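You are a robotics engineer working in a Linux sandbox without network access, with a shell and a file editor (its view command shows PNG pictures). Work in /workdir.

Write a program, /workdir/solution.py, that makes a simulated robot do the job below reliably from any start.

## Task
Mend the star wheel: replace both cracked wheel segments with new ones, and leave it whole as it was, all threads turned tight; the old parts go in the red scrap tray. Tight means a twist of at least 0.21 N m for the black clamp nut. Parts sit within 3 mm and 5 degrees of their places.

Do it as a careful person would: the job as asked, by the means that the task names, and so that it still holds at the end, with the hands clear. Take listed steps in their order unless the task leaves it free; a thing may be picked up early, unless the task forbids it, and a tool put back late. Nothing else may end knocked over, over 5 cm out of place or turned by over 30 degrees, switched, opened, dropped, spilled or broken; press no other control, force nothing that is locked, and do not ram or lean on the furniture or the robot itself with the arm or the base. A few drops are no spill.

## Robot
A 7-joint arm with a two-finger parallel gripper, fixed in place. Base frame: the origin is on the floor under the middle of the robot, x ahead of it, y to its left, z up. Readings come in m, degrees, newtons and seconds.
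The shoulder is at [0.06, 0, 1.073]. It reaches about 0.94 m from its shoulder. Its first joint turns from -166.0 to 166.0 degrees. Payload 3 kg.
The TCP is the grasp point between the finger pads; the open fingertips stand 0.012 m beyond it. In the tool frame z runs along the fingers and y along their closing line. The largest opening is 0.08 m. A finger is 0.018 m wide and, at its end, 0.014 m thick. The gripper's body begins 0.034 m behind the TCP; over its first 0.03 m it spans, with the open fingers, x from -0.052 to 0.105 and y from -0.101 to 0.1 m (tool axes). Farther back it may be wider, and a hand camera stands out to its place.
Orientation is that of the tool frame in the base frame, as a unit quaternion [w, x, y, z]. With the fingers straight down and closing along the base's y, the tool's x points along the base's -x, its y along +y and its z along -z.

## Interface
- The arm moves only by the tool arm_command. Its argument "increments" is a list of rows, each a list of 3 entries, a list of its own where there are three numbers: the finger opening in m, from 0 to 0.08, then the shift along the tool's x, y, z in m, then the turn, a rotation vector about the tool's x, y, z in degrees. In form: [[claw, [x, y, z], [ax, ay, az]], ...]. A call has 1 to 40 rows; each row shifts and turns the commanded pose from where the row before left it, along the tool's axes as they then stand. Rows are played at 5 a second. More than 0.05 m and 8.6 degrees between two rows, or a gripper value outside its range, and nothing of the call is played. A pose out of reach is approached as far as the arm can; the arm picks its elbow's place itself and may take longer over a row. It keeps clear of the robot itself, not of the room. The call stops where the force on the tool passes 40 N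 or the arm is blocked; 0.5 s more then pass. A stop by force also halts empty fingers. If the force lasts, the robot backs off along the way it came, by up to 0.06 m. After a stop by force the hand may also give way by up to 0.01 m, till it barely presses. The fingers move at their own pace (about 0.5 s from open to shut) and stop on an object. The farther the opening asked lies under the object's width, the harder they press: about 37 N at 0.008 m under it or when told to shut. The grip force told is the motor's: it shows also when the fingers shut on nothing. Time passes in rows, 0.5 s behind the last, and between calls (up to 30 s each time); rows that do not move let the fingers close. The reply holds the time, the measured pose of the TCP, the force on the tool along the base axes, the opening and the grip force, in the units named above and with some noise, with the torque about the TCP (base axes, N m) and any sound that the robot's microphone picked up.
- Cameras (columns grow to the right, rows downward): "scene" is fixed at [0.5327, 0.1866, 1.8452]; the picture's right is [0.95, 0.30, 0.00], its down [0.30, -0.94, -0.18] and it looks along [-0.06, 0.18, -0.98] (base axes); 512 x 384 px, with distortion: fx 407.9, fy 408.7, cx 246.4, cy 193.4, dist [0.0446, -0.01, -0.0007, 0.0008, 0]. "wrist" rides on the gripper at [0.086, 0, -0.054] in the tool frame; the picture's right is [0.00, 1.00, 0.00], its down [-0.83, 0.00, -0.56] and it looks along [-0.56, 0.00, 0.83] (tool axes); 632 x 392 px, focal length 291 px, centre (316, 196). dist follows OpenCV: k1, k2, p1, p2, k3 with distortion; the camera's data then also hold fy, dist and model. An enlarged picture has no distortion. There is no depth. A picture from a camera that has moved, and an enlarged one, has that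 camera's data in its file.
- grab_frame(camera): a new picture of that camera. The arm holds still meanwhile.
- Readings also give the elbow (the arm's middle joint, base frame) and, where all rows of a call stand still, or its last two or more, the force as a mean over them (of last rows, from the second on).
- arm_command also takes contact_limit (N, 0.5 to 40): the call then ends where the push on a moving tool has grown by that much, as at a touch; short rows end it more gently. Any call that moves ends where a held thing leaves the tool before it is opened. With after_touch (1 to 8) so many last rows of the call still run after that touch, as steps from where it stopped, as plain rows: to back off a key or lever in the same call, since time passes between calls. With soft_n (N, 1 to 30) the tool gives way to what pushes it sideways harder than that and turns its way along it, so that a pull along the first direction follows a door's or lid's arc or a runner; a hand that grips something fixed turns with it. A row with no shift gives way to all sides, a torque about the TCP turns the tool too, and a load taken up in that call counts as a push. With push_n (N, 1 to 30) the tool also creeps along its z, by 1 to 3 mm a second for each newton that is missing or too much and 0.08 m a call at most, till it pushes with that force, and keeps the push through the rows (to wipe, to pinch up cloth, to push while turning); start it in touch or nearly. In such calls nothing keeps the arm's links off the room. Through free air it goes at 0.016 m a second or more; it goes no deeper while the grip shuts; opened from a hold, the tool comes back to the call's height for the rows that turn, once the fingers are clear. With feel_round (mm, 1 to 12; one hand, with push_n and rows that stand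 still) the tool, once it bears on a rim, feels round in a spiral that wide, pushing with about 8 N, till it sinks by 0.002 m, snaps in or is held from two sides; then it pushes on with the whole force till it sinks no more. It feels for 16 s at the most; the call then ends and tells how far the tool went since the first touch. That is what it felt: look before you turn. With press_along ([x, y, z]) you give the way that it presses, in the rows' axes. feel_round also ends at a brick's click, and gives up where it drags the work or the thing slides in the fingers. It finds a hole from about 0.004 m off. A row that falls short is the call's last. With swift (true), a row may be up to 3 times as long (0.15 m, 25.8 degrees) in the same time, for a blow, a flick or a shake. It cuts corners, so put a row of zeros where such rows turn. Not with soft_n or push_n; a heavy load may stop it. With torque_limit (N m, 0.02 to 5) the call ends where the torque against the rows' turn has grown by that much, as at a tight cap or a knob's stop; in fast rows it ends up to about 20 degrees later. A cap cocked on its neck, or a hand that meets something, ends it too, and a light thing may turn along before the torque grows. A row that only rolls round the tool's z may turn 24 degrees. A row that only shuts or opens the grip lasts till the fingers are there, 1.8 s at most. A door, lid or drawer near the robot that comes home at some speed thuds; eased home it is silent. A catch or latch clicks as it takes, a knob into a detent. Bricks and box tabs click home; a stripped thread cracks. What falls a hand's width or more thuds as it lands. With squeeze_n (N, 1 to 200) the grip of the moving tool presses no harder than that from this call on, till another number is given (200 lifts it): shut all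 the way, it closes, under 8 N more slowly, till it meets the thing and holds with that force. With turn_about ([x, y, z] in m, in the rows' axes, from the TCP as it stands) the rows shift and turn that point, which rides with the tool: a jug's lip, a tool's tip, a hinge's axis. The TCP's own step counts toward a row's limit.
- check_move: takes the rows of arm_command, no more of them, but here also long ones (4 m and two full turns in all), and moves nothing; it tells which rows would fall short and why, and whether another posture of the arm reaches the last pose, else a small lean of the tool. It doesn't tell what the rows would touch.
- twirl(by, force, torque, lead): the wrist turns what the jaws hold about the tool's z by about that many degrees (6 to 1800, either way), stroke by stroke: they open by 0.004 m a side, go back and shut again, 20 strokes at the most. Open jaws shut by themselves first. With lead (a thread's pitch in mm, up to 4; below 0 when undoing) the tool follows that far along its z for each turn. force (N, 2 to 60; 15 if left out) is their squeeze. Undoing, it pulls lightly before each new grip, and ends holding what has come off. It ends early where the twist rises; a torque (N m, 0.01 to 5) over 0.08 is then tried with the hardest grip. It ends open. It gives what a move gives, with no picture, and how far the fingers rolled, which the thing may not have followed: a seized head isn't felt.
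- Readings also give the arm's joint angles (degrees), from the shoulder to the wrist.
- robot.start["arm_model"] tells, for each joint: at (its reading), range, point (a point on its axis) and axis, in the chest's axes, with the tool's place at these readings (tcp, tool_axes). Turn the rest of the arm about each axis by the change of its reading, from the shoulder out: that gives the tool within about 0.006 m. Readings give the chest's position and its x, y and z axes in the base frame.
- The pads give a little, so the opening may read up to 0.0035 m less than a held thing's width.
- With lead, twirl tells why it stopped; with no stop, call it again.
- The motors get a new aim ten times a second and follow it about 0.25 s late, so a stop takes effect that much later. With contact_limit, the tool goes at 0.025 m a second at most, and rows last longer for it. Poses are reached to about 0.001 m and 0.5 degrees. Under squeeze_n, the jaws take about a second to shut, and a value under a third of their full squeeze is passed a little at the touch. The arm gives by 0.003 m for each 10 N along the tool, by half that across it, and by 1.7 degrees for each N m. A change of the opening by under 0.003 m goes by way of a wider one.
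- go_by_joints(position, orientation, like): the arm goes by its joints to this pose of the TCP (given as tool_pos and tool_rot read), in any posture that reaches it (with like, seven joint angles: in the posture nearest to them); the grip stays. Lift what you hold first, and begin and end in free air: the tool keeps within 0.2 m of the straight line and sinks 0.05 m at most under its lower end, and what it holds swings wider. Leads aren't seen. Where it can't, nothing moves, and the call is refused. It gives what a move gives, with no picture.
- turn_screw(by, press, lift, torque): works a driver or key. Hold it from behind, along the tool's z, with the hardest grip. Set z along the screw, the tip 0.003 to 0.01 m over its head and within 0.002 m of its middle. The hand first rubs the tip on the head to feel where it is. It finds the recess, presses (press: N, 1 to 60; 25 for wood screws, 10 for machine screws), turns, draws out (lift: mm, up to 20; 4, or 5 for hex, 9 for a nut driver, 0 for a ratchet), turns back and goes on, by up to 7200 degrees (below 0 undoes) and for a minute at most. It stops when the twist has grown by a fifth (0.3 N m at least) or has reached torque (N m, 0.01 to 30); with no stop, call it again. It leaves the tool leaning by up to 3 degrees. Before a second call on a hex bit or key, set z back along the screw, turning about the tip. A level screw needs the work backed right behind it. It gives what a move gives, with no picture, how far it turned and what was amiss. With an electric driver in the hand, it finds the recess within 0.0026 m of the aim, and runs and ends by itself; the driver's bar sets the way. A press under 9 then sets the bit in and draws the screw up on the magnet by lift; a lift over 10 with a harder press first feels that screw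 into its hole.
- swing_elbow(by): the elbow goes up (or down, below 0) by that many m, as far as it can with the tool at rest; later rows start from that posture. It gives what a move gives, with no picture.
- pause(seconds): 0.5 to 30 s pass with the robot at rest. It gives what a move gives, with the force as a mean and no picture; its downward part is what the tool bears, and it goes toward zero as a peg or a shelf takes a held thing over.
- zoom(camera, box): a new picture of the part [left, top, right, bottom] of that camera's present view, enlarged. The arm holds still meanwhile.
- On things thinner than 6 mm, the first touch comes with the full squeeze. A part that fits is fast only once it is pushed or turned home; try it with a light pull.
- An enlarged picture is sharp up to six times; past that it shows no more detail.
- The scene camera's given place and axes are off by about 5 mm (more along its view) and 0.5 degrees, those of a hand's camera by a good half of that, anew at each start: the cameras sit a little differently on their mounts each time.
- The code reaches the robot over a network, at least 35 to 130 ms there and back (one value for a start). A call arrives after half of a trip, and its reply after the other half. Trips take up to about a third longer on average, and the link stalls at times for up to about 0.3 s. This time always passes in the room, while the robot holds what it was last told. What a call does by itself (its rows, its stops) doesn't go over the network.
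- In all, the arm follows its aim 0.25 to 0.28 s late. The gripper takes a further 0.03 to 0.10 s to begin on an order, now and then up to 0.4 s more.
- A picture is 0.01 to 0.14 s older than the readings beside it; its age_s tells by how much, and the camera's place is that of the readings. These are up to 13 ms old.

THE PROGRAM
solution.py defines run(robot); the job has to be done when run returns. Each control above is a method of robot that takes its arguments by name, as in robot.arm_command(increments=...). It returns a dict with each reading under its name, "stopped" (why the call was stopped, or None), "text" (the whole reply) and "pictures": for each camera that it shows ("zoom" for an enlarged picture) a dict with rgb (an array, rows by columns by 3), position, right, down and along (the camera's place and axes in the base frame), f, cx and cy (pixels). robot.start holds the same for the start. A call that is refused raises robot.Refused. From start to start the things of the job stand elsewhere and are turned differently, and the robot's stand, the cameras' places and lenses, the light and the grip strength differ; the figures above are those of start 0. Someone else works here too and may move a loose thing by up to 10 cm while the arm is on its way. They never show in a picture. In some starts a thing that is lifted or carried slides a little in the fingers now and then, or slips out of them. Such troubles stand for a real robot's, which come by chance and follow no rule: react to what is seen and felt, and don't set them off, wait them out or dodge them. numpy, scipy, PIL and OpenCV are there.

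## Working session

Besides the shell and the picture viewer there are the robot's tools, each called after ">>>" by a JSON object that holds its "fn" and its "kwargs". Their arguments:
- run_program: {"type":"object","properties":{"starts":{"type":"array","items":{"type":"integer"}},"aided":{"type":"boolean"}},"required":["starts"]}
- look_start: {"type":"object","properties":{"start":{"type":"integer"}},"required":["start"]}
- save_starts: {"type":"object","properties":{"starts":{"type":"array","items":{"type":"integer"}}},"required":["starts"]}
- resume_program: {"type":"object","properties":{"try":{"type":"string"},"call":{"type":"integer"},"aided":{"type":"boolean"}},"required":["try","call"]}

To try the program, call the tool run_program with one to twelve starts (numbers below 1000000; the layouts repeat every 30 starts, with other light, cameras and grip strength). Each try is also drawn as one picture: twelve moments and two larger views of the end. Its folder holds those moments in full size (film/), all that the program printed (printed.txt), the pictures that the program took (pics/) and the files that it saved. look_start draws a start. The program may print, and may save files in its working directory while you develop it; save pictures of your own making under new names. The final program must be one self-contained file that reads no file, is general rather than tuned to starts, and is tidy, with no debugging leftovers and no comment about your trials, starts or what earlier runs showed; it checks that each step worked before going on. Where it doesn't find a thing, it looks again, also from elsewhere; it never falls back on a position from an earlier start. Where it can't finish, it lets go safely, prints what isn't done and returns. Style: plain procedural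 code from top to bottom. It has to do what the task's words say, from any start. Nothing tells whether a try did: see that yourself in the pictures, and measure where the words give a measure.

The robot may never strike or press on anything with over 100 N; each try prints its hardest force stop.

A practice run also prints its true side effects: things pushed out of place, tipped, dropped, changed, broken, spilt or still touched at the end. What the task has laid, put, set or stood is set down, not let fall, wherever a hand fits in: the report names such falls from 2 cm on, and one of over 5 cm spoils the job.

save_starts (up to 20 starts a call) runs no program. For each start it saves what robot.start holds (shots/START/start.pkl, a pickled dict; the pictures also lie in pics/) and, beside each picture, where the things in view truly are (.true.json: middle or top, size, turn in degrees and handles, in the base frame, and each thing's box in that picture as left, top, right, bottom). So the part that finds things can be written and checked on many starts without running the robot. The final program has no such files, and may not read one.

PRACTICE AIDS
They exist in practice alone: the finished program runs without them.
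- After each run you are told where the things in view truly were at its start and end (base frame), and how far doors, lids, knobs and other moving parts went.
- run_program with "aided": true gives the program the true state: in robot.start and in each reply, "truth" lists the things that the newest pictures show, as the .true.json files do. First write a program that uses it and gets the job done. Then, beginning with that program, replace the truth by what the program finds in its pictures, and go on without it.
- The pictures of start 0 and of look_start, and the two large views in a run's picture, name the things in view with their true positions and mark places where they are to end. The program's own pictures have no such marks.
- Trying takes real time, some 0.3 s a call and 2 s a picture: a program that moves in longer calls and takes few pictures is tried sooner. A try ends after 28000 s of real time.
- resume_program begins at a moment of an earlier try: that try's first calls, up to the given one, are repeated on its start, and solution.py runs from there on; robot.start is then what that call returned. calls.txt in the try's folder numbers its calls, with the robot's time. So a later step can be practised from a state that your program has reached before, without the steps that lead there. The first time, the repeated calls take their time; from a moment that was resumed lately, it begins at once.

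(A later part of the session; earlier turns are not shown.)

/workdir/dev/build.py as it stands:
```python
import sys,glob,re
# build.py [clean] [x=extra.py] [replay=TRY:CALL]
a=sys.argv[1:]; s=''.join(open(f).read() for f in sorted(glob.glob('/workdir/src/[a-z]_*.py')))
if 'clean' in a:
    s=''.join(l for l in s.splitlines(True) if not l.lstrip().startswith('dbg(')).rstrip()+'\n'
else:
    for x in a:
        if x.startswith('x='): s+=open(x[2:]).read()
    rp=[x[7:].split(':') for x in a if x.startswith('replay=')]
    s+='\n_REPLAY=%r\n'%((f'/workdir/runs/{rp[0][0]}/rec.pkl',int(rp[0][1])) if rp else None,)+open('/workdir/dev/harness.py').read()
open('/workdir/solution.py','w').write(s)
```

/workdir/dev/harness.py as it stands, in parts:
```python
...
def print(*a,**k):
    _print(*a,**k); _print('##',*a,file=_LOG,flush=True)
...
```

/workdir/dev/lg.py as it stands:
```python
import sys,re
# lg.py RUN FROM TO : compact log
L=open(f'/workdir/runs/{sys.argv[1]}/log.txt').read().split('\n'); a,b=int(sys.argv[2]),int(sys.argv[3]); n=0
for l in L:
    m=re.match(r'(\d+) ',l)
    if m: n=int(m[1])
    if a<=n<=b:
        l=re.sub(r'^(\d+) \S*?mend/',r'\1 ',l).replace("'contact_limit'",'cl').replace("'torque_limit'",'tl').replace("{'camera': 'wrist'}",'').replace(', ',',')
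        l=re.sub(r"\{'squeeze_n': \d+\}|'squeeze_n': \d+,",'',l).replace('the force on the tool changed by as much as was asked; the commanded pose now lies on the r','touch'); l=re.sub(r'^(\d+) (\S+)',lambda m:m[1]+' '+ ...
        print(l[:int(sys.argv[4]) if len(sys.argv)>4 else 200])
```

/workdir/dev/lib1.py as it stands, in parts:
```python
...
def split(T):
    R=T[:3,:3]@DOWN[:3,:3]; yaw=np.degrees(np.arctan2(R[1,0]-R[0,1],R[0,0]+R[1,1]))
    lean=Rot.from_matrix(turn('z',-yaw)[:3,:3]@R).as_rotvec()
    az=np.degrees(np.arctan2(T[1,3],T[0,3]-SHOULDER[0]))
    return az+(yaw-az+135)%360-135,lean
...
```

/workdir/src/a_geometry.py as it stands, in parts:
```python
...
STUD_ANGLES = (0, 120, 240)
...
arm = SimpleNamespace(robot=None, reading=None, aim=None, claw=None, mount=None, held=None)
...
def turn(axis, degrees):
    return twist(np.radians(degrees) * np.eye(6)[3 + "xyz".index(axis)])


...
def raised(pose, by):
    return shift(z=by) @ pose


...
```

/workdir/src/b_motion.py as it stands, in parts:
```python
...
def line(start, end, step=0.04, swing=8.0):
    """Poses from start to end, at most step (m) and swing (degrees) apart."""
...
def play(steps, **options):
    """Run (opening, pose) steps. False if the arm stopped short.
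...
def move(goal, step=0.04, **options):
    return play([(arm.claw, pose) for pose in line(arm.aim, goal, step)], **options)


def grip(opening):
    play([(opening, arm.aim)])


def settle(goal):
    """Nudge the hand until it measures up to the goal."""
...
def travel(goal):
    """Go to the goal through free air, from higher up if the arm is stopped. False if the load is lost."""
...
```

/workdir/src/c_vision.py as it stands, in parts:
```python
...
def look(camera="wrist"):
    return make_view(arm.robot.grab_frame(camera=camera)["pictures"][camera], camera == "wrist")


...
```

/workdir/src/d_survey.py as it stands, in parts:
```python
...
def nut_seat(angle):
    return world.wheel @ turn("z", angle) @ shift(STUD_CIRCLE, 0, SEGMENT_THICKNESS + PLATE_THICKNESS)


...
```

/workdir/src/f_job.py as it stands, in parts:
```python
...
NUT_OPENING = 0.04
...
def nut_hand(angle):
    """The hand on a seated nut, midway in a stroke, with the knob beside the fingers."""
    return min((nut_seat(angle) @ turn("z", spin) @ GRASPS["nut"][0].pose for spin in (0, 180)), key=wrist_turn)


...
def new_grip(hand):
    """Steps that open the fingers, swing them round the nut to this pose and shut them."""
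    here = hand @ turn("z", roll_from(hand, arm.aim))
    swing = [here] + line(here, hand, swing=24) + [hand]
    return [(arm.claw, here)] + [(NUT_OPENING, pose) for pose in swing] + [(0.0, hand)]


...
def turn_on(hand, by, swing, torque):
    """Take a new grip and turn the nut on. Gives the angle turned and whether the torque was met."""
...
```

>>> {"fn": "resume_program", "kwargs": {"try": "027_start31", "call": 570}}

```text
start 31: the program ran to its end; ended at 1334 s after 115 calls; force stops 0; side effects: none; picture: runs/028_start31/film.png
truly, at the start (base frame, m): blue wheel segment middle [0.594, 0.452, 0.81], turned -45.0 degrees; blue wheel segment middle [0.433, 0.641, 0.748], turned -11.0 degrees; blue wheel segment middle [0.203, 0.565, 0.748], turned -54.0 degrees; blue wheel segment middle [0.594, 0.333, 0.81], turned -135.0 degrees; round clamp plate middle [0.534, 0.393, 0.846], turned -45.0 degrees; black clamp nut middle [0.565, 0.424, 0.836], turned -45.0 degrees; black clamp nut middle [0.491, 0.404, 0.836], turned -45.0 degrees; black clamp nut middle [0.545, 0.35, 0.836], turned -45.0 degrees; cracked wheel segment middle [0.474, 0.452, 0.81], turned 45.0 degrees; cracked wheel segment middle [0.474, 0.333, 0.81], turned 135.0 degrees; red scrap tray top [0.746, 0.18, 0.744], turned -45.0 degrees
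truly, at the end (base frame, m): blue wheel segment middle [0.594, 0.452, 0.81], turned -45.0 degrees; blue wheel segment middle [0.474, 0.333, 0.81], turned 135.0 degrees; blue wheel segment middle [0.474, 0.453, 0.81], turned 45.0 degrees; blue wheel segment middle [0.594, 0.333, 0.81], turned -135.0 degrees; round clamp plate middle [0.535, 0.392, 0.846], turned -45.0 degrees; black clamp nut middle [0.565, 0.424, 0.836], turned -11.0 degrees; black clamp nut middle [0.491, 0.404, 0.836], turned -29.0 degrees; black clamp nut middle [0.545, 0.35, 0.836], turned -37.0 degrees; cracked wheel segment middle [0.714, 0.212, 0.752], turned 45.0 degrees; cracked wheel segment middle [0.783, 0.146, 0.752], turned -135.0 degrees; red scrap tray top [0.746, 0.18, 0.744], turned -45.0 degrees; leaflet middle [0.779, 0.609, 0.873], turned -49.0 degrees; red scrap tray middle [0.746, 0.18, 0.757], turned -45.0 degrees
240 tighten [(-0.3, 0.27), (0.3, 0.4), (1.0, 0.14), (1.7, 0.22), (2.7, 0.26), (3.3, 0.45), (3.9, 0.42), (4.5, 0.43), (5.6, 0.21), (6.5, 0.19), (6.9, 0.2), (7.8, 0.26), (8.2, 0.33), (9.2, 0.51), (9.8, 0.36), (10.9, 0.38), (11.5, 0.38), (12.1, 0.42), (13.1, 0.45), (13.6, 0.18), (14.7, 0.44), (15.4, 0.27), (15.9, 0.29), (16.7, 0.23), (17.3, 0.38)]
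120 tighten [(-0.1, 0.04), (0.3, 0.26), (1.0, 0.18), (1.9, 0.16), (2.5, 0.16), (3.4, 0.26), (4.2, 0.3), (4.9, 0.29), (5.5, 0.23), (6.3, 0.3), (7.1, 0.3), (7.9, 0.22), (8.6, 0.21), (9.4, 0.19), (10.2, 0.16), (11.1, 0.24), (11.8, 0.13), (12.5, 0.16), (13.3, 0.19), (14.0, 0.09), (14.9, 0.19), (15.8, 0.15), (16.5, 0.17), (17.1, 0.16), (17.9, 0.14)]
0 undo [(-0.1, -0.04), (-0.3, -0.08), (-1.2, -0.21), (-1.7, -0.16), (-2.6, -0.11), (-3.5, -0.15), (-4.5, -0.06), (-4.8, -0.17), (-5.9, -0.15), (-6.4, -0.11), (-7.3, -0.1), (-7.9, -0.05), (-8.8, -0.09), (-9.5, 0.0), (-10.5, 0.1), (-10.9, -0.04), (-11.9, -0.08), (-12.6, 0.06), (-13.5, 0.02), (-14.0, -0.08), (-14.7, -0.04), (-15.5, -0.18), (-16.1, -0.08), (-17.0, -0.21), (-17.6, -0.11)]
The wheel is mended, its nuts are tight and the cracked segments lie in the tray.
```

```bash
cd /workdir && ls dev runs | tr '\n' ' '; echo; for d in runs/0{01,02,03,04,05,06,07,08,09,10,11,12,13,14,15}_*; do echo "$d $(wc -c < $d/printed.txt) $(grep -c -i 'torque\|twirl' $d/solution.py)"; done
```

```text
dev: build.py drops.py e1.py e2.py e3.py e4.py e5.py e6.py ed.py geo1.py geo2.py geo3.py hand.py harness.py lay.py leaflets.json lf.py lg.py lib0.py lib1.py load.py loc.py m.png m.py mont.py mont0.png mont1.png mont2.png q.py rect.py shares.py src_bak_023 src_bak_024 t1.py t10.py t11.py t12.py t13.py t14.py t15.py t16.py t17.py t2.py t3.py t4.py t5.py t6.py t7.py t8.py t9.py tq.py tr.py twist.py w9.pkl x1.py x_survey.py  runs: 002_start1 004_start0 005_start0 006_start0 007_start0 008_start0 009_start0 009_start11 009_start2 009_start9 010_start0 010_start11 010_start2 010_start9 011_start11 012_start11 012_start2 012_start9 013_start9 014_start9 015_start9 016_start12 016_start14 016_start17 016_start2 016_start22 016_start24 016_start27 016_start28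 016_start7 016_start9 017_start24 017_start7 017_start9 018_start1 018_start24 018_start7 018_start9 019_start1 020_start0 020_start10 020_start2 020_start3 020_start4 020_start5 020_start6 020_start8 021_start0 021_start10 021_start2 021_start3 021_start4 021_start5 021_start6 021_start8 022_start13 022_start15 022_start16 022_start4 023_start13 023_start15 023_start16 023_start18 023_start20 023_start4 024_start11 024_start21 024_start23 024_start9 025_start19 025_start25 025_start26 025_start9 026_start39 026_start48 026_start49 026_start55 026_start56 026_start59 027_start30 027_start31 027_start32 027_start33 027_start34 027_start35 027_start36 027_start37 027_start38 027_start40 027_start41 027_start42 028_start31 
runs/001_*  
runs/002_start1  
runs/003_*  
runs/004_start0 3769 0
runs/005_start0 2584 3
runs/006_start0 5601 3
runs/007_start0 1649 2
runs/008_start0 974 2
runs/009_start0 520 2
runs/009_start11 520 2
runs/009_start2 520 2
runs/009_start9 520 2
runs/010_start0 0 2
runs/010_start11 0 2
runs/010_start2 0 2
runs/010_start9 0 2
runs/011_start11 0 2
runs/012_start11 4833 2
runs/012_start2 4564 2
runs/012_start9 3697 2
runs/013_start9 1799 2
runs/014_start9 4267 6
runs/015_start9 2641 4bash: runs/001_*/printed.txt: No such file or directory
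grep: runs/001_*/solution.py: No such file or directory
bash: runs/002_start1/printed.txt: No such file or directory
grep: runs/002_start1/solution.py: No such file or directory
bash: runs/003_*/printed.txt: No such file or directory
grep: runs/003_*/solution.py: No such file or directory
```

```bash
cd /workdir && python3 - <<'E'
import pickle
rec=pickle.load(open('runs/028_start31/rec.pkl','rb'))
print(rec[590][2]['text']); print({k:v for k,v in rec[590][2].items() if k not in('text','pictures')})
for n in range(578,604): r=rec[n][2]; print(n,r.get('tool_pos'),r.get('contact_force'),r.get('ft_torque'),r.get('width'),r.get('grip_force'))
E
```

```text
clock: 1203.8
tool_pos: [0.5449, 0.3507, 0.8444]
tool_rot: [0.001, 0.758, -0.652, 0.001]
contact_force: [0.6, 1.0, 0.2]
mean force: [0.42, 0.33, -0.12]
ft_torque: [-0.05, -0.31, 0.19]
width: 0.0282
grip_force: 42.1
joint angles: [13.4, 29.9, 22.7, 116.1, -18.7, 37.5, -50.2]
elbow: [0.2713, 0.0823, 1.3088]
joints allow a turn about the tool's z of: [220.0, -180.0]
chest position: [0.0001, -0.0002, 1.0731]
chest axes: [[1.0, 0.0, -0.0001], [0.0, 1.0, 0.0], [0.0001, 0.0, 1.0]]
{'stopped': None, 'clock': 1203.8, 'tool_pos': [0.5449, 0.3507, 0.8444], 'tool_rot': [0.001, 0.758, -0.652, 0.001], 'contact_force': [0.6, 1.0, 0.2], 'mean force': [0.42, 0.33, -0.12], 'ft_torque': [-0.05, -0.31, 0.19], 'width': 0.0282, 'grip_force': 42.1, 'joint angles': [13.4, 29.9, 22.7, 116.1, -18.7, 37.5, -50.2], 'elbow': [0.2713, 0.0823, 1.3088], "joints allow a turn about the tool's z of": [220.0, -180.0], 'chest position': [0.0001, -0.0002, 1.0731], 'chest axes': [[1.0, 0.0, -0.0001], [0.0, 1.0, 0.0], [0.0001, 0.0, 1.0]]}
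578 None None None None None
579 [0.5447, 0.351, 0.8444] [0.2, 2.4, -0.6] [-0.01, -0.15, 0.05] 0.0291 24.0
580 [0.5447, 0.3509, 0.8444] [-0.5, 3.6, 0.7] [0.05, -0.14, 0.21] 0.0285 41.6
581 [0.5448, 0.3509, 0.8444] [-2.1, 4.0, -0.3] [0.05, -0.25, 0.27] 0.0287 41.5
582 [0.5448, 0.3509, 0.8443] [-0.6, 2.4, 1.0] [0.09, 0.13, 0.4] 0.0287 41.4
583 [0.5448, 0.3508, 0.8443] [-1.5, 3.3, 0.0] [-0.06, 0.05, 0.14] 0.0281 42.0
584 [0.5448, 0.3508, 0.8444] [-1.9, 2.6, 0.0] [0.02, 0.27, 0.22] 0.0281 41.3
585 [0.5448, 0.3508, 0.8444] [0.3, 4.5, 0.5] [-0.03, -0.34, 0.26] 0.0281 42.1
586 [0.5448, 0.3508, 0.8444] [-0.9, -0.4, 1.2] [0.09, -0.13, 0.45] 0.0281 41.8
587 [0.5449, 0.3508, 0.8444] [-1.5, 2.9, 0.4] [0.03, -0.17, 0.42] 0.0281 41.7
588 [0.5449, 0.3507, 0.8444] [-1.8, 2.7, 0.9] [0.09, 0.14, 0.43] 0.0281 42.1
589 [0.5449, 0.3507, 0.8443] [0.6, 1.0, 0.0] [0.01, 0.25, 0.21] 0.0281 42.2
590 [0.5449, 0.3507, 0.8444] [0.6, 1.0, 0.2] [-0.05, -0.31, 0.19] 0.0282 42.1
591 [0.5449, 0.3507, 0.8444] [0.9, 0.8, -2.9] [-0.01, 0.11, 0.2] 0.0282 42.5
592 [0.5449, 0.3507, 0.8445] [1.2, 3.7, -2.1] [-0.11, -0.09, 0.26] 0.0282 42.4
593 [0.5449, 0.3507, 0.8445] [0.8, 2.1, -1.7] [0.01, 0.23, 0.33] 0.0282 42.7
594 [0.5449, 0.3507, 0.8445] [-1.0, -1.3, 0.2] [0.11, -0.02, 0.51] 0.0282 42.4
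595 [0.5449, 0.3507, 0.8446] [0.3, 0.2, -0.1] [-0.08, -0.19, 0.36] 0.0282 42.7
596 [0.5449, 0.3508, 0.8446] [0.6, 0.9, -1.0] [0.0, -0.25, 0.38] 0.0282 42.3
597 [0.5449, 0.3508, 0.8446] [-1.8, -1.1, 0.0] [0.11, -0.02, 0.38] 0.0282 42.4
598 [0.5449, 0.3508, 0.8447] [-0.8, -1.7, 0.4] [0.09, 0.14, 0.42] 0.0287 42.8
599 [0.5449, 0.3509, 0.8447] [-1.4, -0.2, 0.8] [0.06, -0.14, 0.45] 0.0288 42.8
600 [0.545, 0.3509, 0.8448] [2.0, 1.3, 0.3] [-0.09, 0.12, 0.18] 0.0288 43.3
601 [0.545, 0.351, 0.8448] [-1.6, -0.8, 1.1] [0.06, -0.02, 0.44] 0.0288 42.8
602 [0.545, 0.351, 0.8448] [4.6, 2.6, -0.8] [-0.08, -0.23, 0.27] 0.029 42.9
603 [0.545, 0.351, 0.8448] [3.8, 1.0, -0.4] [0.05, 0.37, 0.29] 0.029 43.0
```

```bash
cd /workdir && for r in 005_start0 014_start9 015_start9; do echo "== $r"; cut -c1-260 runs/$r/printed.txt | head -40; done
```

```text
== 005_start0
move [0.569 0.428 1.   ] t 2.0 p [0.5668, 0.4269, 1.0002] yaw 45.03 z [-0.0003 -0.0045] F [-0.1, 0.2, 0.4] T [0.01, 0.04, 0.02] w 0.08 g 0.1 j7 -2.6 None []
pause t 3.1 p [0.5666, 0.4268, 0.9994] yaw 44.92 z [ 0.0008 -0.0018] F [-0.5, -0.6, -0.5] T [-0.02, -0.03, 0.02] w 0.08 g 0.0 j7 -2.5 None ['mean force: [0.11, 0.11, -0.24]']
pause t 4.2 p [0.5666, 0.4268, 0.9995] yaw 44.92 z [ 0.0008 -0.0018] F [-0.2, 0.8, -0.9] T [0.02, 0.02, 0.01] w 0.08 g 0.1 j7 -2.5 None ['mean force: [-0.25, -0.04, 0.04]']
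pause t 5.3 p [0.5666, 0.4268, 0.9995] yaw 44.92 z [ 0.0008 -0.0018] F [0.4, -0.1, 0.2] T [-0.01, 0.01, 0.02] w 0.08 g 0.2 j7 -2.5 None ['mean force: [-0.09, 0.16, -0.06]']
move [0.5265 0.4394 0.9   ] t 7.9 p [0.5294, 0.4402, 0.9012] yaw -14.93 z [-0.0022 -0.0017] F [0.0, -0.3, 0.8] T [0.01, -0.01, -0.01] w 0.0438 g 0.1 j7 57.9 None ['mean force: [-0.03, -0.03, 0.04]']
pause t 9.0 p [0.5295, 0.4402, 0.9013] yaw -14.93 z [-0.0022 -0.0017] F [-0.6, 0.2, -0.2] T [-0.01, 0.03, -0.02] w 0.0438 g 0.0 j7 57.9 None ['mean force: [-0.21, -0.15, -0.04]']
pause t 10.1 p [0.5295, 0.4402, 0.9013] yaw -14.93 z [-0.0022 -0.0017] F [-0.6, -0.6, 0.4] T [0.02, 0.01, -0.01] w 0.0438 g 0.1 j7 57.9 None ['mean force: [-0.07, -0.02, -0.06]']
move [0.5265 0.4394 0.9   ] t 11.1 p [0.5259, 0.4402, 0.9004] yaw -14.93 z [-0.0022 -0.0017] F [-0.5, -0.1, -0.3] T [-0.01, 0.04, -0.03] w 0.0438 g 0.1 j7 58.1 None []
move [0.5265 0.4394 0.9   ] t 12.2 p [0.5262, 0.439, 0.8986] yaw -14.93 z [0.0062 0.0012] F [0.2, -1.0, 0.0] T [0.0, 0.0, 0.0] w 0.0438 g 0.1 j7 58.2 None []
move [0.5265 0.4394 0.845 ] t 15.3 p [0.5272, 0.4389, 0.8448] yaw -14.93 z [-0.0022 -0.0017] F [-0.1, 0.4, 0.4] T [0.01, 0.0, 0.02] w 0.0438 g 0.0 j7 58.0 None []
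twirl t 38.5 p [0.5237, 0.4334, 0.8458] yaw 60.31 z [0.026  0.0429] F [-2.0, -3.8, 1.4] T [0.07, -0.09, -0.21] w 0.0457 g 0.2 j7 -9.8 it turns too hard, or the strokes slip, at about 1.93 N m ['mean force: [-3.3, -4.5, 1.38]', 'fingers rolled: -71.0', 'strokes
clock: 38.5
tool_pos: [0.5237, 0.4334, 0.8458]
tool_rot: [0.022, -0.502, 0.864, 0.012]
contact_force: [-2.0, -3.8, 1.4]
mean force: [-3.3, -4.5, 1.38]
ft_torque: [0.07, -0.09, -0.21]
width: 0.0457
grip_force: 0.2
joint angles: [28.8, 32.4, 14.6, 110.3, -11.8, 35.9, -9.8]
elbow: [0.2566, 0.1314, 1.2966]
chest position: [-0.0001, -0.0002, 1.073]
chest axes: [[1.0, 0.0, 0.0001], [0.0, 1.0, 0.0001], [-0.0001, -0.0001, 1.0]]
fingers rolled: -71.0
strokes: 4
stopped: it turns too hard, or the strokes slip, at about 1.93 N m
== 014_start9
plate (0, 0, 0) [-0.8  0.3] False dz 0.1 [-0.0006  0.0001] [-1.5 -0.2 -2. ]
plate (1, 0, 0) [1.1 0.1] False dz -0.2 [0.0007 0.0004] [ 0.   0.4 -2.5]
plate (0, 1, 0) [0.2 1.1] True dz -0.1 [-0.0004  0.0008] [-0.1 -0.6 -0.1]
plate (-2, 0, 0) [-1.5 -0.5] False dz 16.7 [-0.0011 -0.0003] [ 0.4  0.3 -4.5]
plate (0, -2, 0) [-0.4 -2.3] False dz 17.0 [-0.0004 -0.0027] [-1.3 -0.1 -0.8]
plate (0, 0, 2) [-0.5 -0.8] False dz 16.9 [-0.0004 -0.0007] [-0.5  0.2 -2.6]
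plate (0, 0, 0) [-0.1 -0.1] False dz 0.1 [-0.0008 -0.0001] [ 0.8  0.4 -2.4]
[([0.499, 0.358, 0.846], -45.0, 0)]
[([0.64, -0.011, 0.75], -38.0, 0), ([0.53, 0.388, 0.855], -110.0, 0), ([0.591, 0.039, 0.75], -105.0, 0)]
touch 0.8511
0 True z 0.8509 ang 48.2 [-5.7 -4.   1.4] [0.03, -0.01, 0.01] ([0.53, 0.388, 0.843], 156.0, 0)
1 True z 0.8500 ang 48.4 [-0.7 -3.3  1. ] [0.0, 0.04, 0.01] ([0.53, 0.388, 0.843], 60.0, 0)
2 True z 0.8491 ang 48.4 [-3.8 -0.3  0.2] [0.26, -0.06, 0.01] ([0.53, 0.388, 0.843], -36.0, 0)
3 True z 0.8494 ang 48.4 [-4. -3.  0.] [0.08, -0.04, -0.03] 
4 True z 0.8497 ang 48.3 [-3.8 -2.1 -0.5] [0.04, -0.03, 0.05] 
5 True z 0.8492 ang 48.6 [-4.3 -3.  -0.1] [0.03, -0.02, -0.01] ([0.53, 0.388, 0.842], 34.0, 0)
6 True z 0.8498 ang 48.3 [-3.  -3.5  0.3] [0.04, -0.02, -0.01] 
7 True z 0.8499 ang 48.4 [-1.3 -3.1 -0.1] [-0.04, -0.01, 0.05] 
8 True z 0.8499 ang 48.4 [-0.5 -3.   0.9] [0.05, 0.01, 0.01] 
9 True z 0.8498 ang 48.4 [-4.8 -1.8  0.4] [-0.12, -0.05, -0.01] 
10 True z 0.8500 ang 48.2 [-0.8 -3.2  1.5] [0.05, 0.02, -0.06] ([0.53, 0.388, 0.84], -86.0, 0)
11 True z 0.8500 ang 48.2 [-3.2 -3.4  1. ] [0.07, -0.05, 0.03] 
12 True z 0.8498 ang 48.4 [-0.7 -3.8  0.6] [-0.03, -0.04, -0.03] 
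13 True z 0.8495 ang 48.2 [-4.9 -3.6  0.1] [0.06, -0.03, -0.01] 
14 True z 0.8497 ang 48.2 [-3.3 -4.5  1. ] [0.01, -0.02, -0.04] 
15 True z 0.8497 ang 48.6 [-1.  -2.9 -0.4] [0.24, 0.01, -0.01] ([0.53, 0.388, 0.838], 154.0, 0)
16 True z 0.8497 ang 48.0 [-3.5 -2.8  1. ] [0.25, 0.02, -0.03] 
17 True z 0.8495 ang 48.3 [-4.2 -3.1  0.5] [0.13, -0.06, -0.01] 
18 True z 0.8496 ang 48.4 [-1.2 -2.6 -0.7] [0.18, -0.05, 0.0] 
19 True z 0.8504 ang 48.3 [ 0.5 -2.4 -0.2] [0.03, 0.02, -0.02] 
20 True z 0.8503 ang 48.8 [-0.7 -3.   0.5] [0.0, -0.01, -0.03] ([0.53, 0.388, 0.837], 33.0, 0)
21 True z 0.8505 ang 48.6 [-1.6 -3.2  0.3] [0.29, 0.02, 0.07] 
22 False z 0.8510 ang 3.4 [-1.   1.  -0.8] [-0.08, -0.02, 0.15] ([0.53, 0.388, 0.836], -122.0, 0)
clock: 530.7
tool_pos: [0.5304, 0.3889, 0.851]
tool_rot: [-0.001, -0.355, 0.935, 0.001]
contact_force: [-1.0, 1.0, -0.8]
ft_torque: [-0.08, -0.02, 0.15]
width: 0.0285
grip_force: 43.2
== 015_start9
ang 3.0 [-0.8 -0.9  3.2] [-0.26, -0.15, 0.12] [([0.53, 0.388, 0.836], -125.0, 0)] 
ang 5.9 [ 0.6 -1.4  2.3] [0.01, -0.01, 0.15] [([0.53, 0.388, 0.836], -128.0, 0)] 
ang 8.7 [ 0.2 -1.2  1.7] [-0.05, -0.08, 0.26] [([0.53, 0.388, 0.836], -130.0, 0)] 
ang 11.7 [-1.  -0.5  2.9] [-0.02, -0.04, 0.26] [([0.53, 0.388, 0.836], -133.0, 0)] 
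ang 14.5 [0.5 0.  3.9] [-0.3, -0.05, 0.35] [([0.53, 0.388, 0.836], -136.0, 0)] 
ang 17.2 [ 0.3 -1.9  3. ] [0.21, 0.06, 0.42] [([0.53, 0.388, 0.836], -138.0, 0)] 
ang 20.3 [-0.1  0.7  2.2] [0.01, 0.01, 0.62] [([0.53, 0.388, 0.836], -141.0, 0)] 
ang 23.2 [-0.6  0.4  3.6] [-0.06, 0.0, 0.65] [([0.53, 0.388, 0.836], -143.0, 0)] 
ang 26.1 [-0.3 -1.   2.9] [0.04, -0.01, 0.7] [([0.53, 0.388, 0.836], -145.0, 0)] 
ang 29.6 [-1.5 -2.2  4.8] [0.07, -0.01, 0.41] [([0.53, 0.388, 0.836], -145.0, 0)] 
ang 32.7 [-0.1 -3.4  4. ] [0.19, 0.02, 0.38] [([0.53, 0.388, 0.836], -146.0, 0)] 
ang 35.6 [ 0.6 -1.1  2.3] [0.06, 0.07, 0.43] [([0.53, 0.388, 0.836], -146.0, 0)] 
ang 38.8 [ 0.4 -1.9  2.1] [-0.12, 0.0, 0.35] [([0.53, 0.388, 0.836], -146.0, 0)] 
ang 41.8 [ 4.2 -0.9  0.7] [-0.2, 0.0, 0.18] [([0.53, 0.388, 0.836], -146.0, 0)] 
ang 45.0 [ 0.9 -2.6  1.1] [-0.13, -0.02, 0.19] [([0.53, 0.388, 0.836], -146.0, 0)] 
ang 48.0 [-0.4 -2.2  0.6] [0.23, 0.01, 0.05] [([0.53, 0.388, 0.836], -146.0, 0)] 
ang -16.1 [-0.4 -0.9  0.8] [0.06, 0.16, 0.21] [([0.53, 0.388, 0.836], -146.0, 0)] 
ang -11.8 [-0.2 -0.1  0.1] [-0.03, 0.01, 0.11] [([0.53, 0.388, 0.836], -146.0, 0)] 
ang -8.3 [-0.4 -0.5 -0.3] [0.04, 0.13, 0.2] [([0.53, 0.388, 0.836], -146.0, 0)] 
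ang -4.7 [ 0.6 -0.6  0.5] [-0.06, -0.05, 0.54] [([0.53, 0.388, 0.836], -147.0, 0)] 
ang -0.5 [ 0.5 -0.3  0.8] [0.01, -0.04, 0.59] [([0.53, 0.388, 0.836], -147.0, 0)] 
ang 3.5 [ 0.8 -0.6  0.3] [-0.09, -0.06, 0.39] [([0.53, 0.388, 0.836], -147.0, 0)] 
ang 7.6 [ 0.8 -0.5  0.3] [0.11, 0.04, 0.27] [([0.53, 0.388, 0.836], -148.0, 0)] 
ang 11.6 [-1.   0.4 -0.1] [-0.05, -0.05, 0.27] [([0.53, 0.388, 0.836], -148.0, 0)] 
ang 16.0 [ 0.9 -0.3 -0.4] [-0.18, -0.1, 0.21] [([0.53, 0.388, 0.836], -148.0, 0)] 
ang 20.0 [-0.7  1.  -0.3] [-0.15, -0.09, 0.06] [([0.53, 0.388, 0.836], -148.0, 0)] 
ang 23.7 [ 0.9 -0.4 -0.4] [-0.02, 0.0, 0.27] [([0.53, 0.388, 0.836], -148.0, 0)] 
ang 27.3 [-0.2 -0.9  0.8] [-0.1, -0.04, 0.41] [([0.53, 0.388, 0.836], -148.0, 0)] 
ang 31.1 [0.7 1.7 0.1] [-0.02, -0.04, 0.56] [([0.53, 0.388, 0.836], -149.0, 0)] 
ang 35.6 [ 0.3 -1.1  1.6] [-0.27, 0.06, 0.31] [([0.53, 0.388, 0.836], -149.0, 0)] 
ang 39.7 [-0.4 -3.8  1.2] [-0.11, 0.07, 0.28] [([0.53, 0.388, 0.836], -149.0, 0)] 
ang 43.5 [ 3.6 -2.5 -0.4] [0.06, -0.02, 0.32] [([0.53, 0.388, 0.836], -149.0, 0)] 
```

```bash
cd /workdir && cat > dev/twist.py <<'E'


def _yaw(angle):
    T = [t for t in arm.reading['truth'] if 'nut' in t['name'] and norm(np.array(t['centre'][:2]) - nut_seat(angle)[:2, 3]) < 0.01]
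    return int(T[0]['yaw']) if T else None
def inspect(old):
    for angle in STUD_ANGLES[::-1]:
        hand = nut_hand(angle)
        grip(NUT_OPENING); travel(raised(hand, 0.06)); look(); move(raised(hand, 0.025)); settle(raised(hand, 0.025)); move(hand, step=0.005, contact_limit=6)
        print(angle, 'left at', _yaw(angle))
        play(new_grip(hand @ turn('z', 10)))
        play([(0.0, p) for p in line(arm.aim, hand @ turn('z', -20), swing=5)])
        play(new_grip(hand @ turn('z', -40)))
        out = []
        for k in range(0, 22):
            T = []
            for _ in range(3):
                play([(0.0, hand @ turn('z', -40 + 3 * k))]); T.append(arm.reading['ft_torque'][2])
                if 'crack' in arm.reading['text'] or 'sound' in arm.reading['text']: print(arm.reading['text'])
            out.append((_yaw(angle), round(float(np.mean(T)), 2)))
        print(out)
        grip(NUT_OPENING); move(raised(arm.aim, 0.06), step=0.02)
    look()
E
python3 dev/build.py x=dev/twist.py replay=027_start31:570
```

```text
(no output)
```

>>> {"fn": "resume_program", "kwargs": {"try": "027_start31", "call": 570, "aided": true}}

```text
start 31: the program ran to its end; ended at 1411 s after 245 calls; force stops 0; side effects: none; picture: runs/029_start31/film.png
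truly, at the start (base frame, m): blue wheel segment middle [0.594, 0.452, 0.81], turned -45.0 degrees; blue wheel segment middle [0.433, 0.641, 0.748], turned -11.0 degrees; blue wheel segment middle [0.203, 0.565, 0.748], turned -54.0 degrees; blue wheel segment middle [0.594, 0.333, 0.81], turned -135.0 degrees; round clamp plate middle [0.534, 0.393, 0.846], turned -45.0 degrees; black clamp nut middle [0.565, 0.424, 0.836], turned -45.0 degrees; black clamp nut middle [0.491, 0.404, 0.836], turned -45.0 degrees; black clamp nut middle [0.545, 0.35, 0.836], turned -45.0 degrees; cracked wheel segment middle [0.474, 0.452, 0.81], turned 45.0 degrees; cracked wheel segment middle [0.474, 0.333, 0.81], turned 135.0 degrees; red scrap tray top [0.746, 0.18, 0.744], turned -45.0 degrees
truly, at the end (base frame, m): blue wheel segment middle [0.594, 0.452, 0.81], turned -45.0 degrees; blue wheel segment middle [0.474, 0.333, 0.81], turned 135.0 degrees; blue wheel segment middle [0.474, 0.453, 0.81], turned 45.0 degrees; blue wheel segment middle [0.594, 0.333, 0.81], turned -135.0 degrees; round clamp plate middle [0.535, 0.392, 0.846], turned -45.0 degrees; black clamp nut middle [0.565, 0.424, 0.836], turned -33.0 degrees; black clamp nut middle [0.491, 0.404, 0.836], turned -37.0 degrees; black clamp nut middle [0.545, 0.35, 0.836], turned -39.0 degrees; cracked wheel segment middle [0.714, 0.212, 0.752], turned 45.0 degrees; cracked wheel segment middle [0.783, 0.146, 0.752], turned -135.0 degrees; red scrap tray top [0.746, 0.18, 0.744], turned -45.0 degrees; leaflet middle [0.779, 0.609, 0.873], turned -49.0 degrees; red scrap tray middle [0.746, 0.18, 0.757], turned -45.0 degrees
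240 left at -26
[(-10, 0.04), (-13, 0.09), (-16, 0.15), (-18, 0.21), (-21, 0.2), (-23, 0.23), (-26, 0.24), (-26, 0.2), (-26, 0.13), (-26, -0.03), (-26, 0.01), (-26, -0.07), (-27, 0.17), (-28, 0.3), (-30, 0.28), (-33, 0.25), (-35, 0.41), (-37, 0.42), (-38, 0.25), (-38, 0.28), (-39, 0.23), (-39, 0.25)]
120 left at -22
[(8, -0.01), (5, 0.0), (3, 0.0), (0, 0.02), (-3, 0.02), (-6, 0.09), (-9, 0.04), (-12, 0.08), (-15, 0.16), (-18, 0.17), (-20, 0.09), (-23, 0.11), (-25, 0.17), (-27, 0.19), (-30, 0.36), (-32, 0.34), (-35, 0.42), (-36, 0.41), (-37, 0.23), (-37, 0.36), (-37, 0.28), (-37, 0.19)]
0 left at -17
[(14, 0.0), (10, 0.02), (7, 0.04), (4, 0.01), (0, 0.06), (-3, 0.08), (-6, 0.09), (-9, 0.1), (-12, 0.13), (-15, 0.23), (-18, 0.18), (-21, 0.27), (-23, 0.28), (-26, 0.22), (-29, 0.45), (-31, 0.5), (-32, 0.37), (-32, 0.24), (-33, 0.23), (-33, 0.18), (-33, 0.16), (-33, 0.01)]
The wheel is mended, its nuts are tight and the cracked segments lie in the tray.
```

```bash
cd /workdir && python3 - <<'E'
import glob,pickle,re
for d in sorted(glob.glob('runs/02[67]_*')):
    L=open(d+'/log.txt').read().split('\n')
    g=[int(re.search(r' w \S+ (\d+)',l)[1]) for l in L if "'torque_limit'" in l]
    i=[k for k,l in enumerate(L) if l.startswith('# turned')][-1]
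    print(d,max(g),L[i-1].split()[0],end=' | ')
E
```

```text
runs/026_start39 35 787 | runs/026_start48 44 615 | runs/026_start49 43 554 | runs/026_start55 39 601 | runs/026_start56 42 560 | runs/026_start59 43 564 | runs/027_start30 42 580 | runs/027_start31 43 570 | runs/027_start32 42 602 | runs/027_start33 41 577 | runs/027_start34 41 569 | runs/027_start35 38 595 | runs/027_start36 40 568 | runs/027_start37 42 584 | runs/027_start38 33 554 | runs/027_start40 41 572 | runs/027_start41 38 582 | runs/027_start42 35 601 | 
```

```bash
cd /workdir && cat > dev/twist.py <<'E'


def _yaw(angle):
    T = [t for t in arm.reading['truth'] if 'nut' in t['name'] and norm(np.array(t['centre'][:2]) - nut_seat(angle)[:2, 3]) < 0.01]
    return int(T[0]['yaw']) if T else None
def _odd():
    for l in arm.reading['text'].split('\n'):
        if l.split(':')[0] not in _KEYS and not l.startswith(('joints allow', 'mean force', 'stopped in row', 'truth')): print('   !', l[:150])
def inspect(old):
    for angle in STUD_ANGLES[::-1]:
        hand = nut_hand(angle)
        grip(NUT_OPENING); travel(raised(hand, 0.06)); look(); move(raised(hand, 0.025)); settle(raised(hand, 0.025)); move(hand, step=0.005, contact_limit=6)
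        out = [_yaw(angle)]
        for limit in (0.55, 0.55, 0.55, 3, 3, 3):
            roll, met = turn_on(hand, 60, 2.5, limit); _odd()
            out.append((limit, int(roll), met, _yaw(angle)))
        print(angle, out)
        for _ in range(2):
            play(new_grip(hand @ turn('z', 10)))
            play([(0.0, p) for p in line(arm.aim, hand @ turn('z', -15), swing=5)])
        play(new_grip(hand @ turn('z', -40)))
        out = []
        for k in range(0, 22):
            T = []
            for _ in range(2):
                play([(0.0, hand @ turn('z', -40 + 4 * k))]); T.append(arm.reading['ft_torque'][2]); _odd()
            out.append((_yaw(angle), round(float(np.mean(T)), 2)))
        print(out)
        grip(NUT_OPENING); move(raised(arm.aim, 0.06), step=0.02)
    look()
E
python3 dev/build.py x=dev/twist.py replay=027_start31:570
```

```text
(no output)
```

>>> {"fn": "resume_program", "kwargs": {"try": "027_start31", "call": 570, "aided": true}}

```text
start 31: the program ran to its end; ended at 1484 s after 215 calls; force stops 0; side effects: none; picture: runs/030_start31/film.png
truly, at the start (base frame, m): blue wheel segment middle [0.594, 0.452, 0.81], turned -45.0 degrees; blue wheel segment middle [0.433, 0.641, 0.748], turned -11.0 degrees; blue wheel segment middle [0.203, 0.565, 0.748], turned -54.0 degrees; blue wheel segment middle [0.594, 0.333, 0.81], turned -135.0 degrees; round clamp plate middle [0.534, 0.393, 0.846], turned -45.0 degrees; black clamp nut middle [0.565, 0.424, 0.836], turned -45.0 degrees; black clamp nut middle [0.491, 0.404, 0.836], turned -45.0 degrees; black clamp nut middle [0.545, 0.35, 0.836], turned -45.0 degrees; cracked wheel segment middle [0.474, 0.452, 0.81], turned 45.0 degrees; cracked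 wheel segment middle [0.474, 0.333, 0.81], turned 135.0 degrees; red scrap tray top [0.746, 0.18, 0.744], turned -45.0 degrees
truly, at the end (base frame, m): blue wheel segment middle [0.594, 0.452, 0.81], turned -45.0 degrees; blue wheel segment middle [0.474, 0.333, 0.81], turned 135.0 degrees; blue wheel segment middle [0.474, 0.453, 0.81], turned 45.0 degrees; blue wheel segment middle [0.594, 0.333, 0.81], turned -135.0 degrees; round clamp plate middle [0.535, 0.392, 0.846], turned -45.0 degrees; black clamp nut middle [0.565, 0.424, 0.836], turned -36.0 degrees; black clamp nut middle [0.491, 0.404, 0.836], turned -39.0 degrees; black clamp nut middle [0.545, 0.35, 0.836], turned -42.0 degrees; cracked wheel segment middle [0.714, 0.212, 0.752], turned 45.0 degrees; cracked wheel segment middle [0.783, 0.146, 0.752], turned -135.0 degrees; red scrap tray top [0.746, 0.18, 0.744], turned -45.0 degrees; leaflet middle [0.779, 0.609, 0.873], turned -49.0 degrees; red scrap tray middle [0.746, 0.18, 0.757], turned -45.0 degrees
240 [-26, (0.55, 8, True, -35), (0.55, 6, True, -35), (0.55, 6, True, -36), (3, 59, False, -41), (3, 59, False, -42), (3, 58, False, -43)]
[(7, -0.01), (3, 0.01), (0, 0.0), (-4, 0.01), (-8, 0.08), (-11, 0.15), (-15, 0.09), (-18, 0.07), (-22, 0.15), (-25, 0.28), (-29, 0.27), (-32, 0.28), (-35, 0.36), (-38, 0.45), (-41, 0.44), (-42, 0.36), (-42, 0.32), (-42, 0.23), (-42, 0.15), (-42, -0.0), (-42, -0.04), (-42, 0.14)]
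120 [-22, (0.55, 32, True, -31), (0.55, 10, True, -37), (0.55, 8, True, -38), (3, 59, False, -39), (3, 59, False, -39), (3, 59, False, -40)]
[(8, 0.0), (5, 0.0), (1, 0.05), (-3, 0.02), (-7, 0.04), (-11, 0.04), (-15, 0.12), (-19, 0.18), (-22, 0.22), (-25, 0.26), (-29, 0.23), (-32, 0.33), (-35, 0.41), (-38, 0.5), (-38, 0.36), (-39, 0.3), (-39, 0.27), (-39, 0.17), (-39, 0.08), (-39, -0.01), (-39, 0.34), (-39, 0.57)]
0 [-17, (0.55, 32, True, -31), (0.55, 6, True, -34), (0.55, 4, True, -34), (3, 59, False, -35), (3, 59, False, -36), (3, 59, False, -37)]
[(9, -0.03), (5, 0.01), (2, 0.07), (-2, 0.04), (-6, 0.07), (-10, 0.16), (-14, 0.17), (-17, 0.23), (-21, 0.26), (-24, 0.27), (-28, 0.38), (-31, 0.43), (-34, 0.51), (-35, 0.4), (-35, 0.35), (-35, 0.28), (-35, 0.09), (-35, 0.24), (-35, -0.03), (-35, 0.2), (-36, 0.46), (-36, 0.42)]
The wheel is mended, its nuts are tight and the cracked segments lie in the tray.
```

```bash
cd /workdir && python3 dev/build.py x=dev/twist.py replay=027_start38:554
```

```text
(no output)
```

>>> {"fn": "resume_program", "kwargs": {"try": "027_start38", "call": 554, "aided": true}}

```text
start 38: the program ran to its end; ended at 1414 s after 214 calls; force stops 1, the hardest at 40 N; side effects: none; picture: runs/031_start38/film.png
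truly, at the start (base frame, m): blue wheel segment middle [0.487, 0.346, 0.81], turned -45.0 degrees; blue wheel segment middle [0.337, 0.531, 0.748], turned 158.0 degrees; blue wheel segment middle [0.19, 0.424, 0.748], turned -31.0 degrees; blue wheel segment middle [0.488, 0.227, 0.81], turned -135.0 degrees; round clamp plate middle [0.428, 0.286, 0.846], turned -45.0 degrees; black clamp nut middle [0.459, 0.318, 0.836], turned -45.0 degrees; black clamp nut middle [0.385, 0.298, 0.836], turned -45.0 degrees; black clamp nut middle [0.439, 0.244, 0.836], turned -45.0 degrees; cracked wheel segment middle [0.368, 0.346, 0.81], turned 45.0 degrees; cracked wheel segment middle [0.368, 0.227, 0.81], turned 135.0 degrees; red scrap tray top [0.64, 0.074, 0.744], turned -45.0 degrees
truly, at the end (base frame, m): blue wheel segment middle [0.487, 0.346, 0.81], turned -45.0 degrees; blue wheel segment middle [0.368, 0.227, 0.81], turned 135.0 degrees; blue wheel segment middle [0.368, 0.347, 0.81], turned 45.0 degrees; blue wheel segment middle [0.488, 0.227, 0.81], turned -135.0 degrees; round clamp plate middle [0.428, 0.286, 0.846], turned -45.0 degrees; black clamp nut middle [0.459, 0.318, 0.836], turned -31.0 degrees; black clamp nut middle [0.385, 0.298, 0.836], turned -36.0 degrees; black clamp nut middle [0.439, 0.244, 0.836], turned -40.0 degrees; cracked wheel segment middle [0.605, 0.109, 0.752], turned 45.0 degrees; cracked wheel segment middle [0.676, 0.039, 0.752], turned -135.0 degrees; red scrap tray top [0.64, 0.074, 0.744], turned -45.0 degrees; leaflet middle [0.655, 0.507, 0.873], turned -50.0 degrees; red scrap tray middle [0.64, 0.074, 0.757], turned -45.0 degrees
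r: 1, the hardest at 40 N
   ! stops so far: 1, the hardest at 40 N
   ! stops so far: 1, the hardest at 40 N
   ! stops so far: 1, the hardest at 40 N
0 [-7, (0.55, 20, True, -20), (0.55, 21, True, -22), (0.55, 23, True, -23), (3, 58, False, -28), (3, 58, False, -29), (3, 59, False, -31)]
   ! stops so far: 1, the hardest at 40 N
   ! stops so far: 1, the hardest at 40 N
   ! stops so far: 1, the hardest at 40 N
   ! stops so far: 1, the hardest at 40 N
   ! stops so far: 1, the hardest at 40 N
   ! stops so far: 1, the hardest at 40 N
   ! stops so far: 1, the hardest at 40 N
   ! stops so far: 1, the hardest at 40 N
   ! stops so far: 1, the hardest at 40 N
   ! stops so far: 1, the hardest at 40 N
   ! stops so far: 1, the hardest at 40 N
   ! stops so far: 1, the hardest at 40 N
   ! stops so far: 1, the hardest at 40 N
   ! stops so far: 1, the hardest at 40 N
   ! stops so far: 1, the hardest at 40 N
   ! stops so far: 1, the hardest at 40 N
   ! stops so far: 1, the hardest at 40 N
   ! stops so far: 1, the hardest at 40 N
   ! stops so far: 1, the hardest at 40 N
   ! stops so far: 1, the hardest at 40 N
   ! stops so far: 1, the hardest at 40 N
   ! stops so far: 1, the hardest at 40 N
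   ! stops so far: 1, the hardest at 40 N
   ! stops so far: 1, the hardest at 40 N
   ! stops so far: 1, the hardest at 40 N
   ! stops so far: 1, the hardest at 40 N
   ! stops so far: 1, the hardest at 40 N
   ! stops so far: 1, the hardest at 40 N
   ! stops so far: 1, the hardest at 40 N
   ! stops so far: 1, the hardest at 40 N
   ! stops so far: 1, the hardest at 40 N
   ! stops so far: 1, the hardest at 40 N
   ! stops so far: 1, the hardest at 40 N
   ! stops so far: 1, the hardest at 40 N
   ! stops so far: 1, the hardest at 40 N
   ! stops so far: 1, the hardest at 40 N
   ! stops so far: 1, the hardest at 40 N
   ! stops so far: 1, the hardest at 40 N
   ! stops so far: 1, the hardest at 40 N
   ! stops so far: 1, the hardest at 40 N
   ! stops so far: 1, the hardest at 40 N
   ! stops so far: 1, the hardest at 40 N
   ! stops so far: 1, the hardest at 40 N
   ! stops so far: 1, the hardest at 40 N
[(10, -0.04), (6, 0.09), (2, 0.06), (-2, 0.12), (-6, 0.13), (-10, 0.15), (-13, 0.27), (-17, 0.4), (-21, 0.3), (-24, 0.47), (-27, 0.51), (-30, 0.54), (-30, 0.29), (-30, 0.3), (-30, 0.29), (-30, 0.21), (-30, 0.05), (-30, -0.03), (-31, 0.36), (-31, 0.38), (-31, 0.32), (-31, 0.29)]
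The wheel is mended, its nuts are tight and the cracked segments lie in the tray.
```

```bash
cd /workdir && grep -v "stops so far" runs/031_start38/printed.txt | cut -c1-420; grep -n "passed its limit" runs/031_start38/log.txt | cut -c1-250; n=$(grep "passed its limit" runs/031_start38/log.txt | cut -d' ' -f1); python3 dev/lg.py 031_start38 $((n-8)) $((n+3)) 150
```

```text
240 [-22, (0.55, 29, True, -29), (0.55, 4, True, -33), (0.55, 4, True, -34), (3, 59, False, -39), (3, 59, False, -40), (3, 58, False, -41)]
[(9, -0.01), (5, 0.04), (1, 0.06), (-3, 0.06), (-7, 0.1), (-11, 0.17), (-15, 0.17), (-18, 0.22), (-22, 0.18), (-25, 0.26), (-28, 0.33), (-32, 0.48), (-35, 0.49), (-36, 0.29), (-37, 0.3), (-37, 0.31), (-37, 0.2), (-37, 0.26), (-37, 0.09), (-37, -0.03), (-37, 0.36), (-40, 0.4)]
120 [-13, (0.55, 26, True, -26), (0.55, 1, True, -29), (0.55, 6, True, -34), (3, 59, False, -35), (3, 59, False, -36), (3, 58, False, -37)]
[(-16, 0.21), (-20, 0.23), (-24, 0.42), (-27, 0.3), (-29, 0.25), (-30, 0.36), (-30, 0.24), (-30, 0.24), (-30, 0.09), (-30, -0.05), (-30, 0.21), (-32, 0.47), (-35, 0.55), (-35, 0.41), (-36, 0.21), (-36, 0.34), (-36, 0.21), (-36, 0.08), (-36, 0.03), (-36, 0.35), (-36, 0.44), (-37, 0.33)]
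0 [-7, (0.55, 20, True, -20), (0.55, 21, True, -22), (0.55, 23, True, -23), (3, 58, False, -28), (3, 58, False, -29), (3, 59, False, -31)]
[(10, -0.04), (6, 0.09), (2, 0.06), (-2, 0.12), (-6, 0.13), (-10, 0.15), (-13, 0.27), (-17, 0.4), (-21, 0.3), (-24, 0.47), (-27, 0.51), (-30, 0.54), (-30, 0.29), (-30, 0.3), (-30, 0.29), (-30, 0.21), (-30, 0.05), (-30, -0.03), (-31, 0.36), (-31, 0.38), (-31, 0.32), (-31, 0.29)]
The wheel is mended, its nuts are tight and the cracked segments lie in the tray.
734:652 mend/inspect 6 {'squeeze_n': 25} t 1278.8 [0.3858, 0.2981, 0.8442] F [-1.3, -0.5, 1.2] T -0.08 w 0.0292 25 ['stops so far: 1, the hardest at 40 N', 'stopped in row 6: the force on the tool passed its limit at 40 N (the readings are from after
644 inspect/turn_on 7  t 1254.5 [0.3854,0.2976,0.8436] F [0.1,-1.5,0.5] T -0.2 w 0.029 25 
645 inspect/turn_on 24 {tl: 3} t 1259.9 [0.3856,0.2974,0.8436] F [-0.2,0.9,0.1] T 0.19 w 0.0291 32 
646 inspect/turn_on 7  t 1262.8 [0.3852,0.2976,0.8443] F [-0.6,-1.0,0.0] T -0.25 w 0.0291 25 
647 inspect/turn_on 24 {tl: 3} t 1268.2 [0.3854,0.2975,0.8441] F [-0.4,-2.3,0.3] T 0.19 w 0.0291 32 
## 120 [-13,(0.55,26,True,-26),(0.55,1,True,-29),(0.55,6,True,-34),(3,59,False,-35),(3,59,False,-36),(3,58,False,-37)]
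648 inspect 5  t 1270.5 [0.3853,0.2977,0.8441] F [0.3,-0.1,0.3] T 0.04 w 0.0287 25 
649 inspect 5  t 1272.1 [0.385,0.2976,0.8442] F [0.0,1.7,0.8] T -0.18 w 0.0292 32 
650 inspect 6  t 1274.8 [0.3856,0.2975,0.8442] F [-0.5,0.5,-0.2] T 0.06 w 0.0286 24 
651 inspect 5  t 1276.3 [0.3858,0.2978,0.8442] F [4.3,0.4,0.3] T -0.18 w 0.0287 31 
652 inspect 6  t 1278.8 [0.3858,0.2981,0.8442] F [-1.3,-0.5,1.2] T -0.08 w 0.0292 25 ['stops so far: 1,the hardest at 40 N','stopped in row 6: the for
653 inspect 1  t 1279.6 [0.3858,0.2981,0.8442] F [0.8,-0.2,-0.2] T 0.33 w 0.0291 32 ['stops so far: 1,the hardest at 40 N']
##    ! stops so far: 1,the hardest at 40 N
654 inspect 1  t 1280.4 [0.3858,0.2981,0.8442] F [2.8,2.1,-0.3] T 0.08 w 0.0291 32 ['stops so far: 1,the hardest at 40 N']
##    ! stops so far: 1,the hardest at 40 N
655 inspect 1  t 1281.1 [0.3858,0.298,0.8442] F [1.5,0.8,1.1] T 0.37 w 0.0291 32 ['stops so far: 1,the hardest at 40 N']
##    ! stops so far: 1,the hardest at 40 N
```

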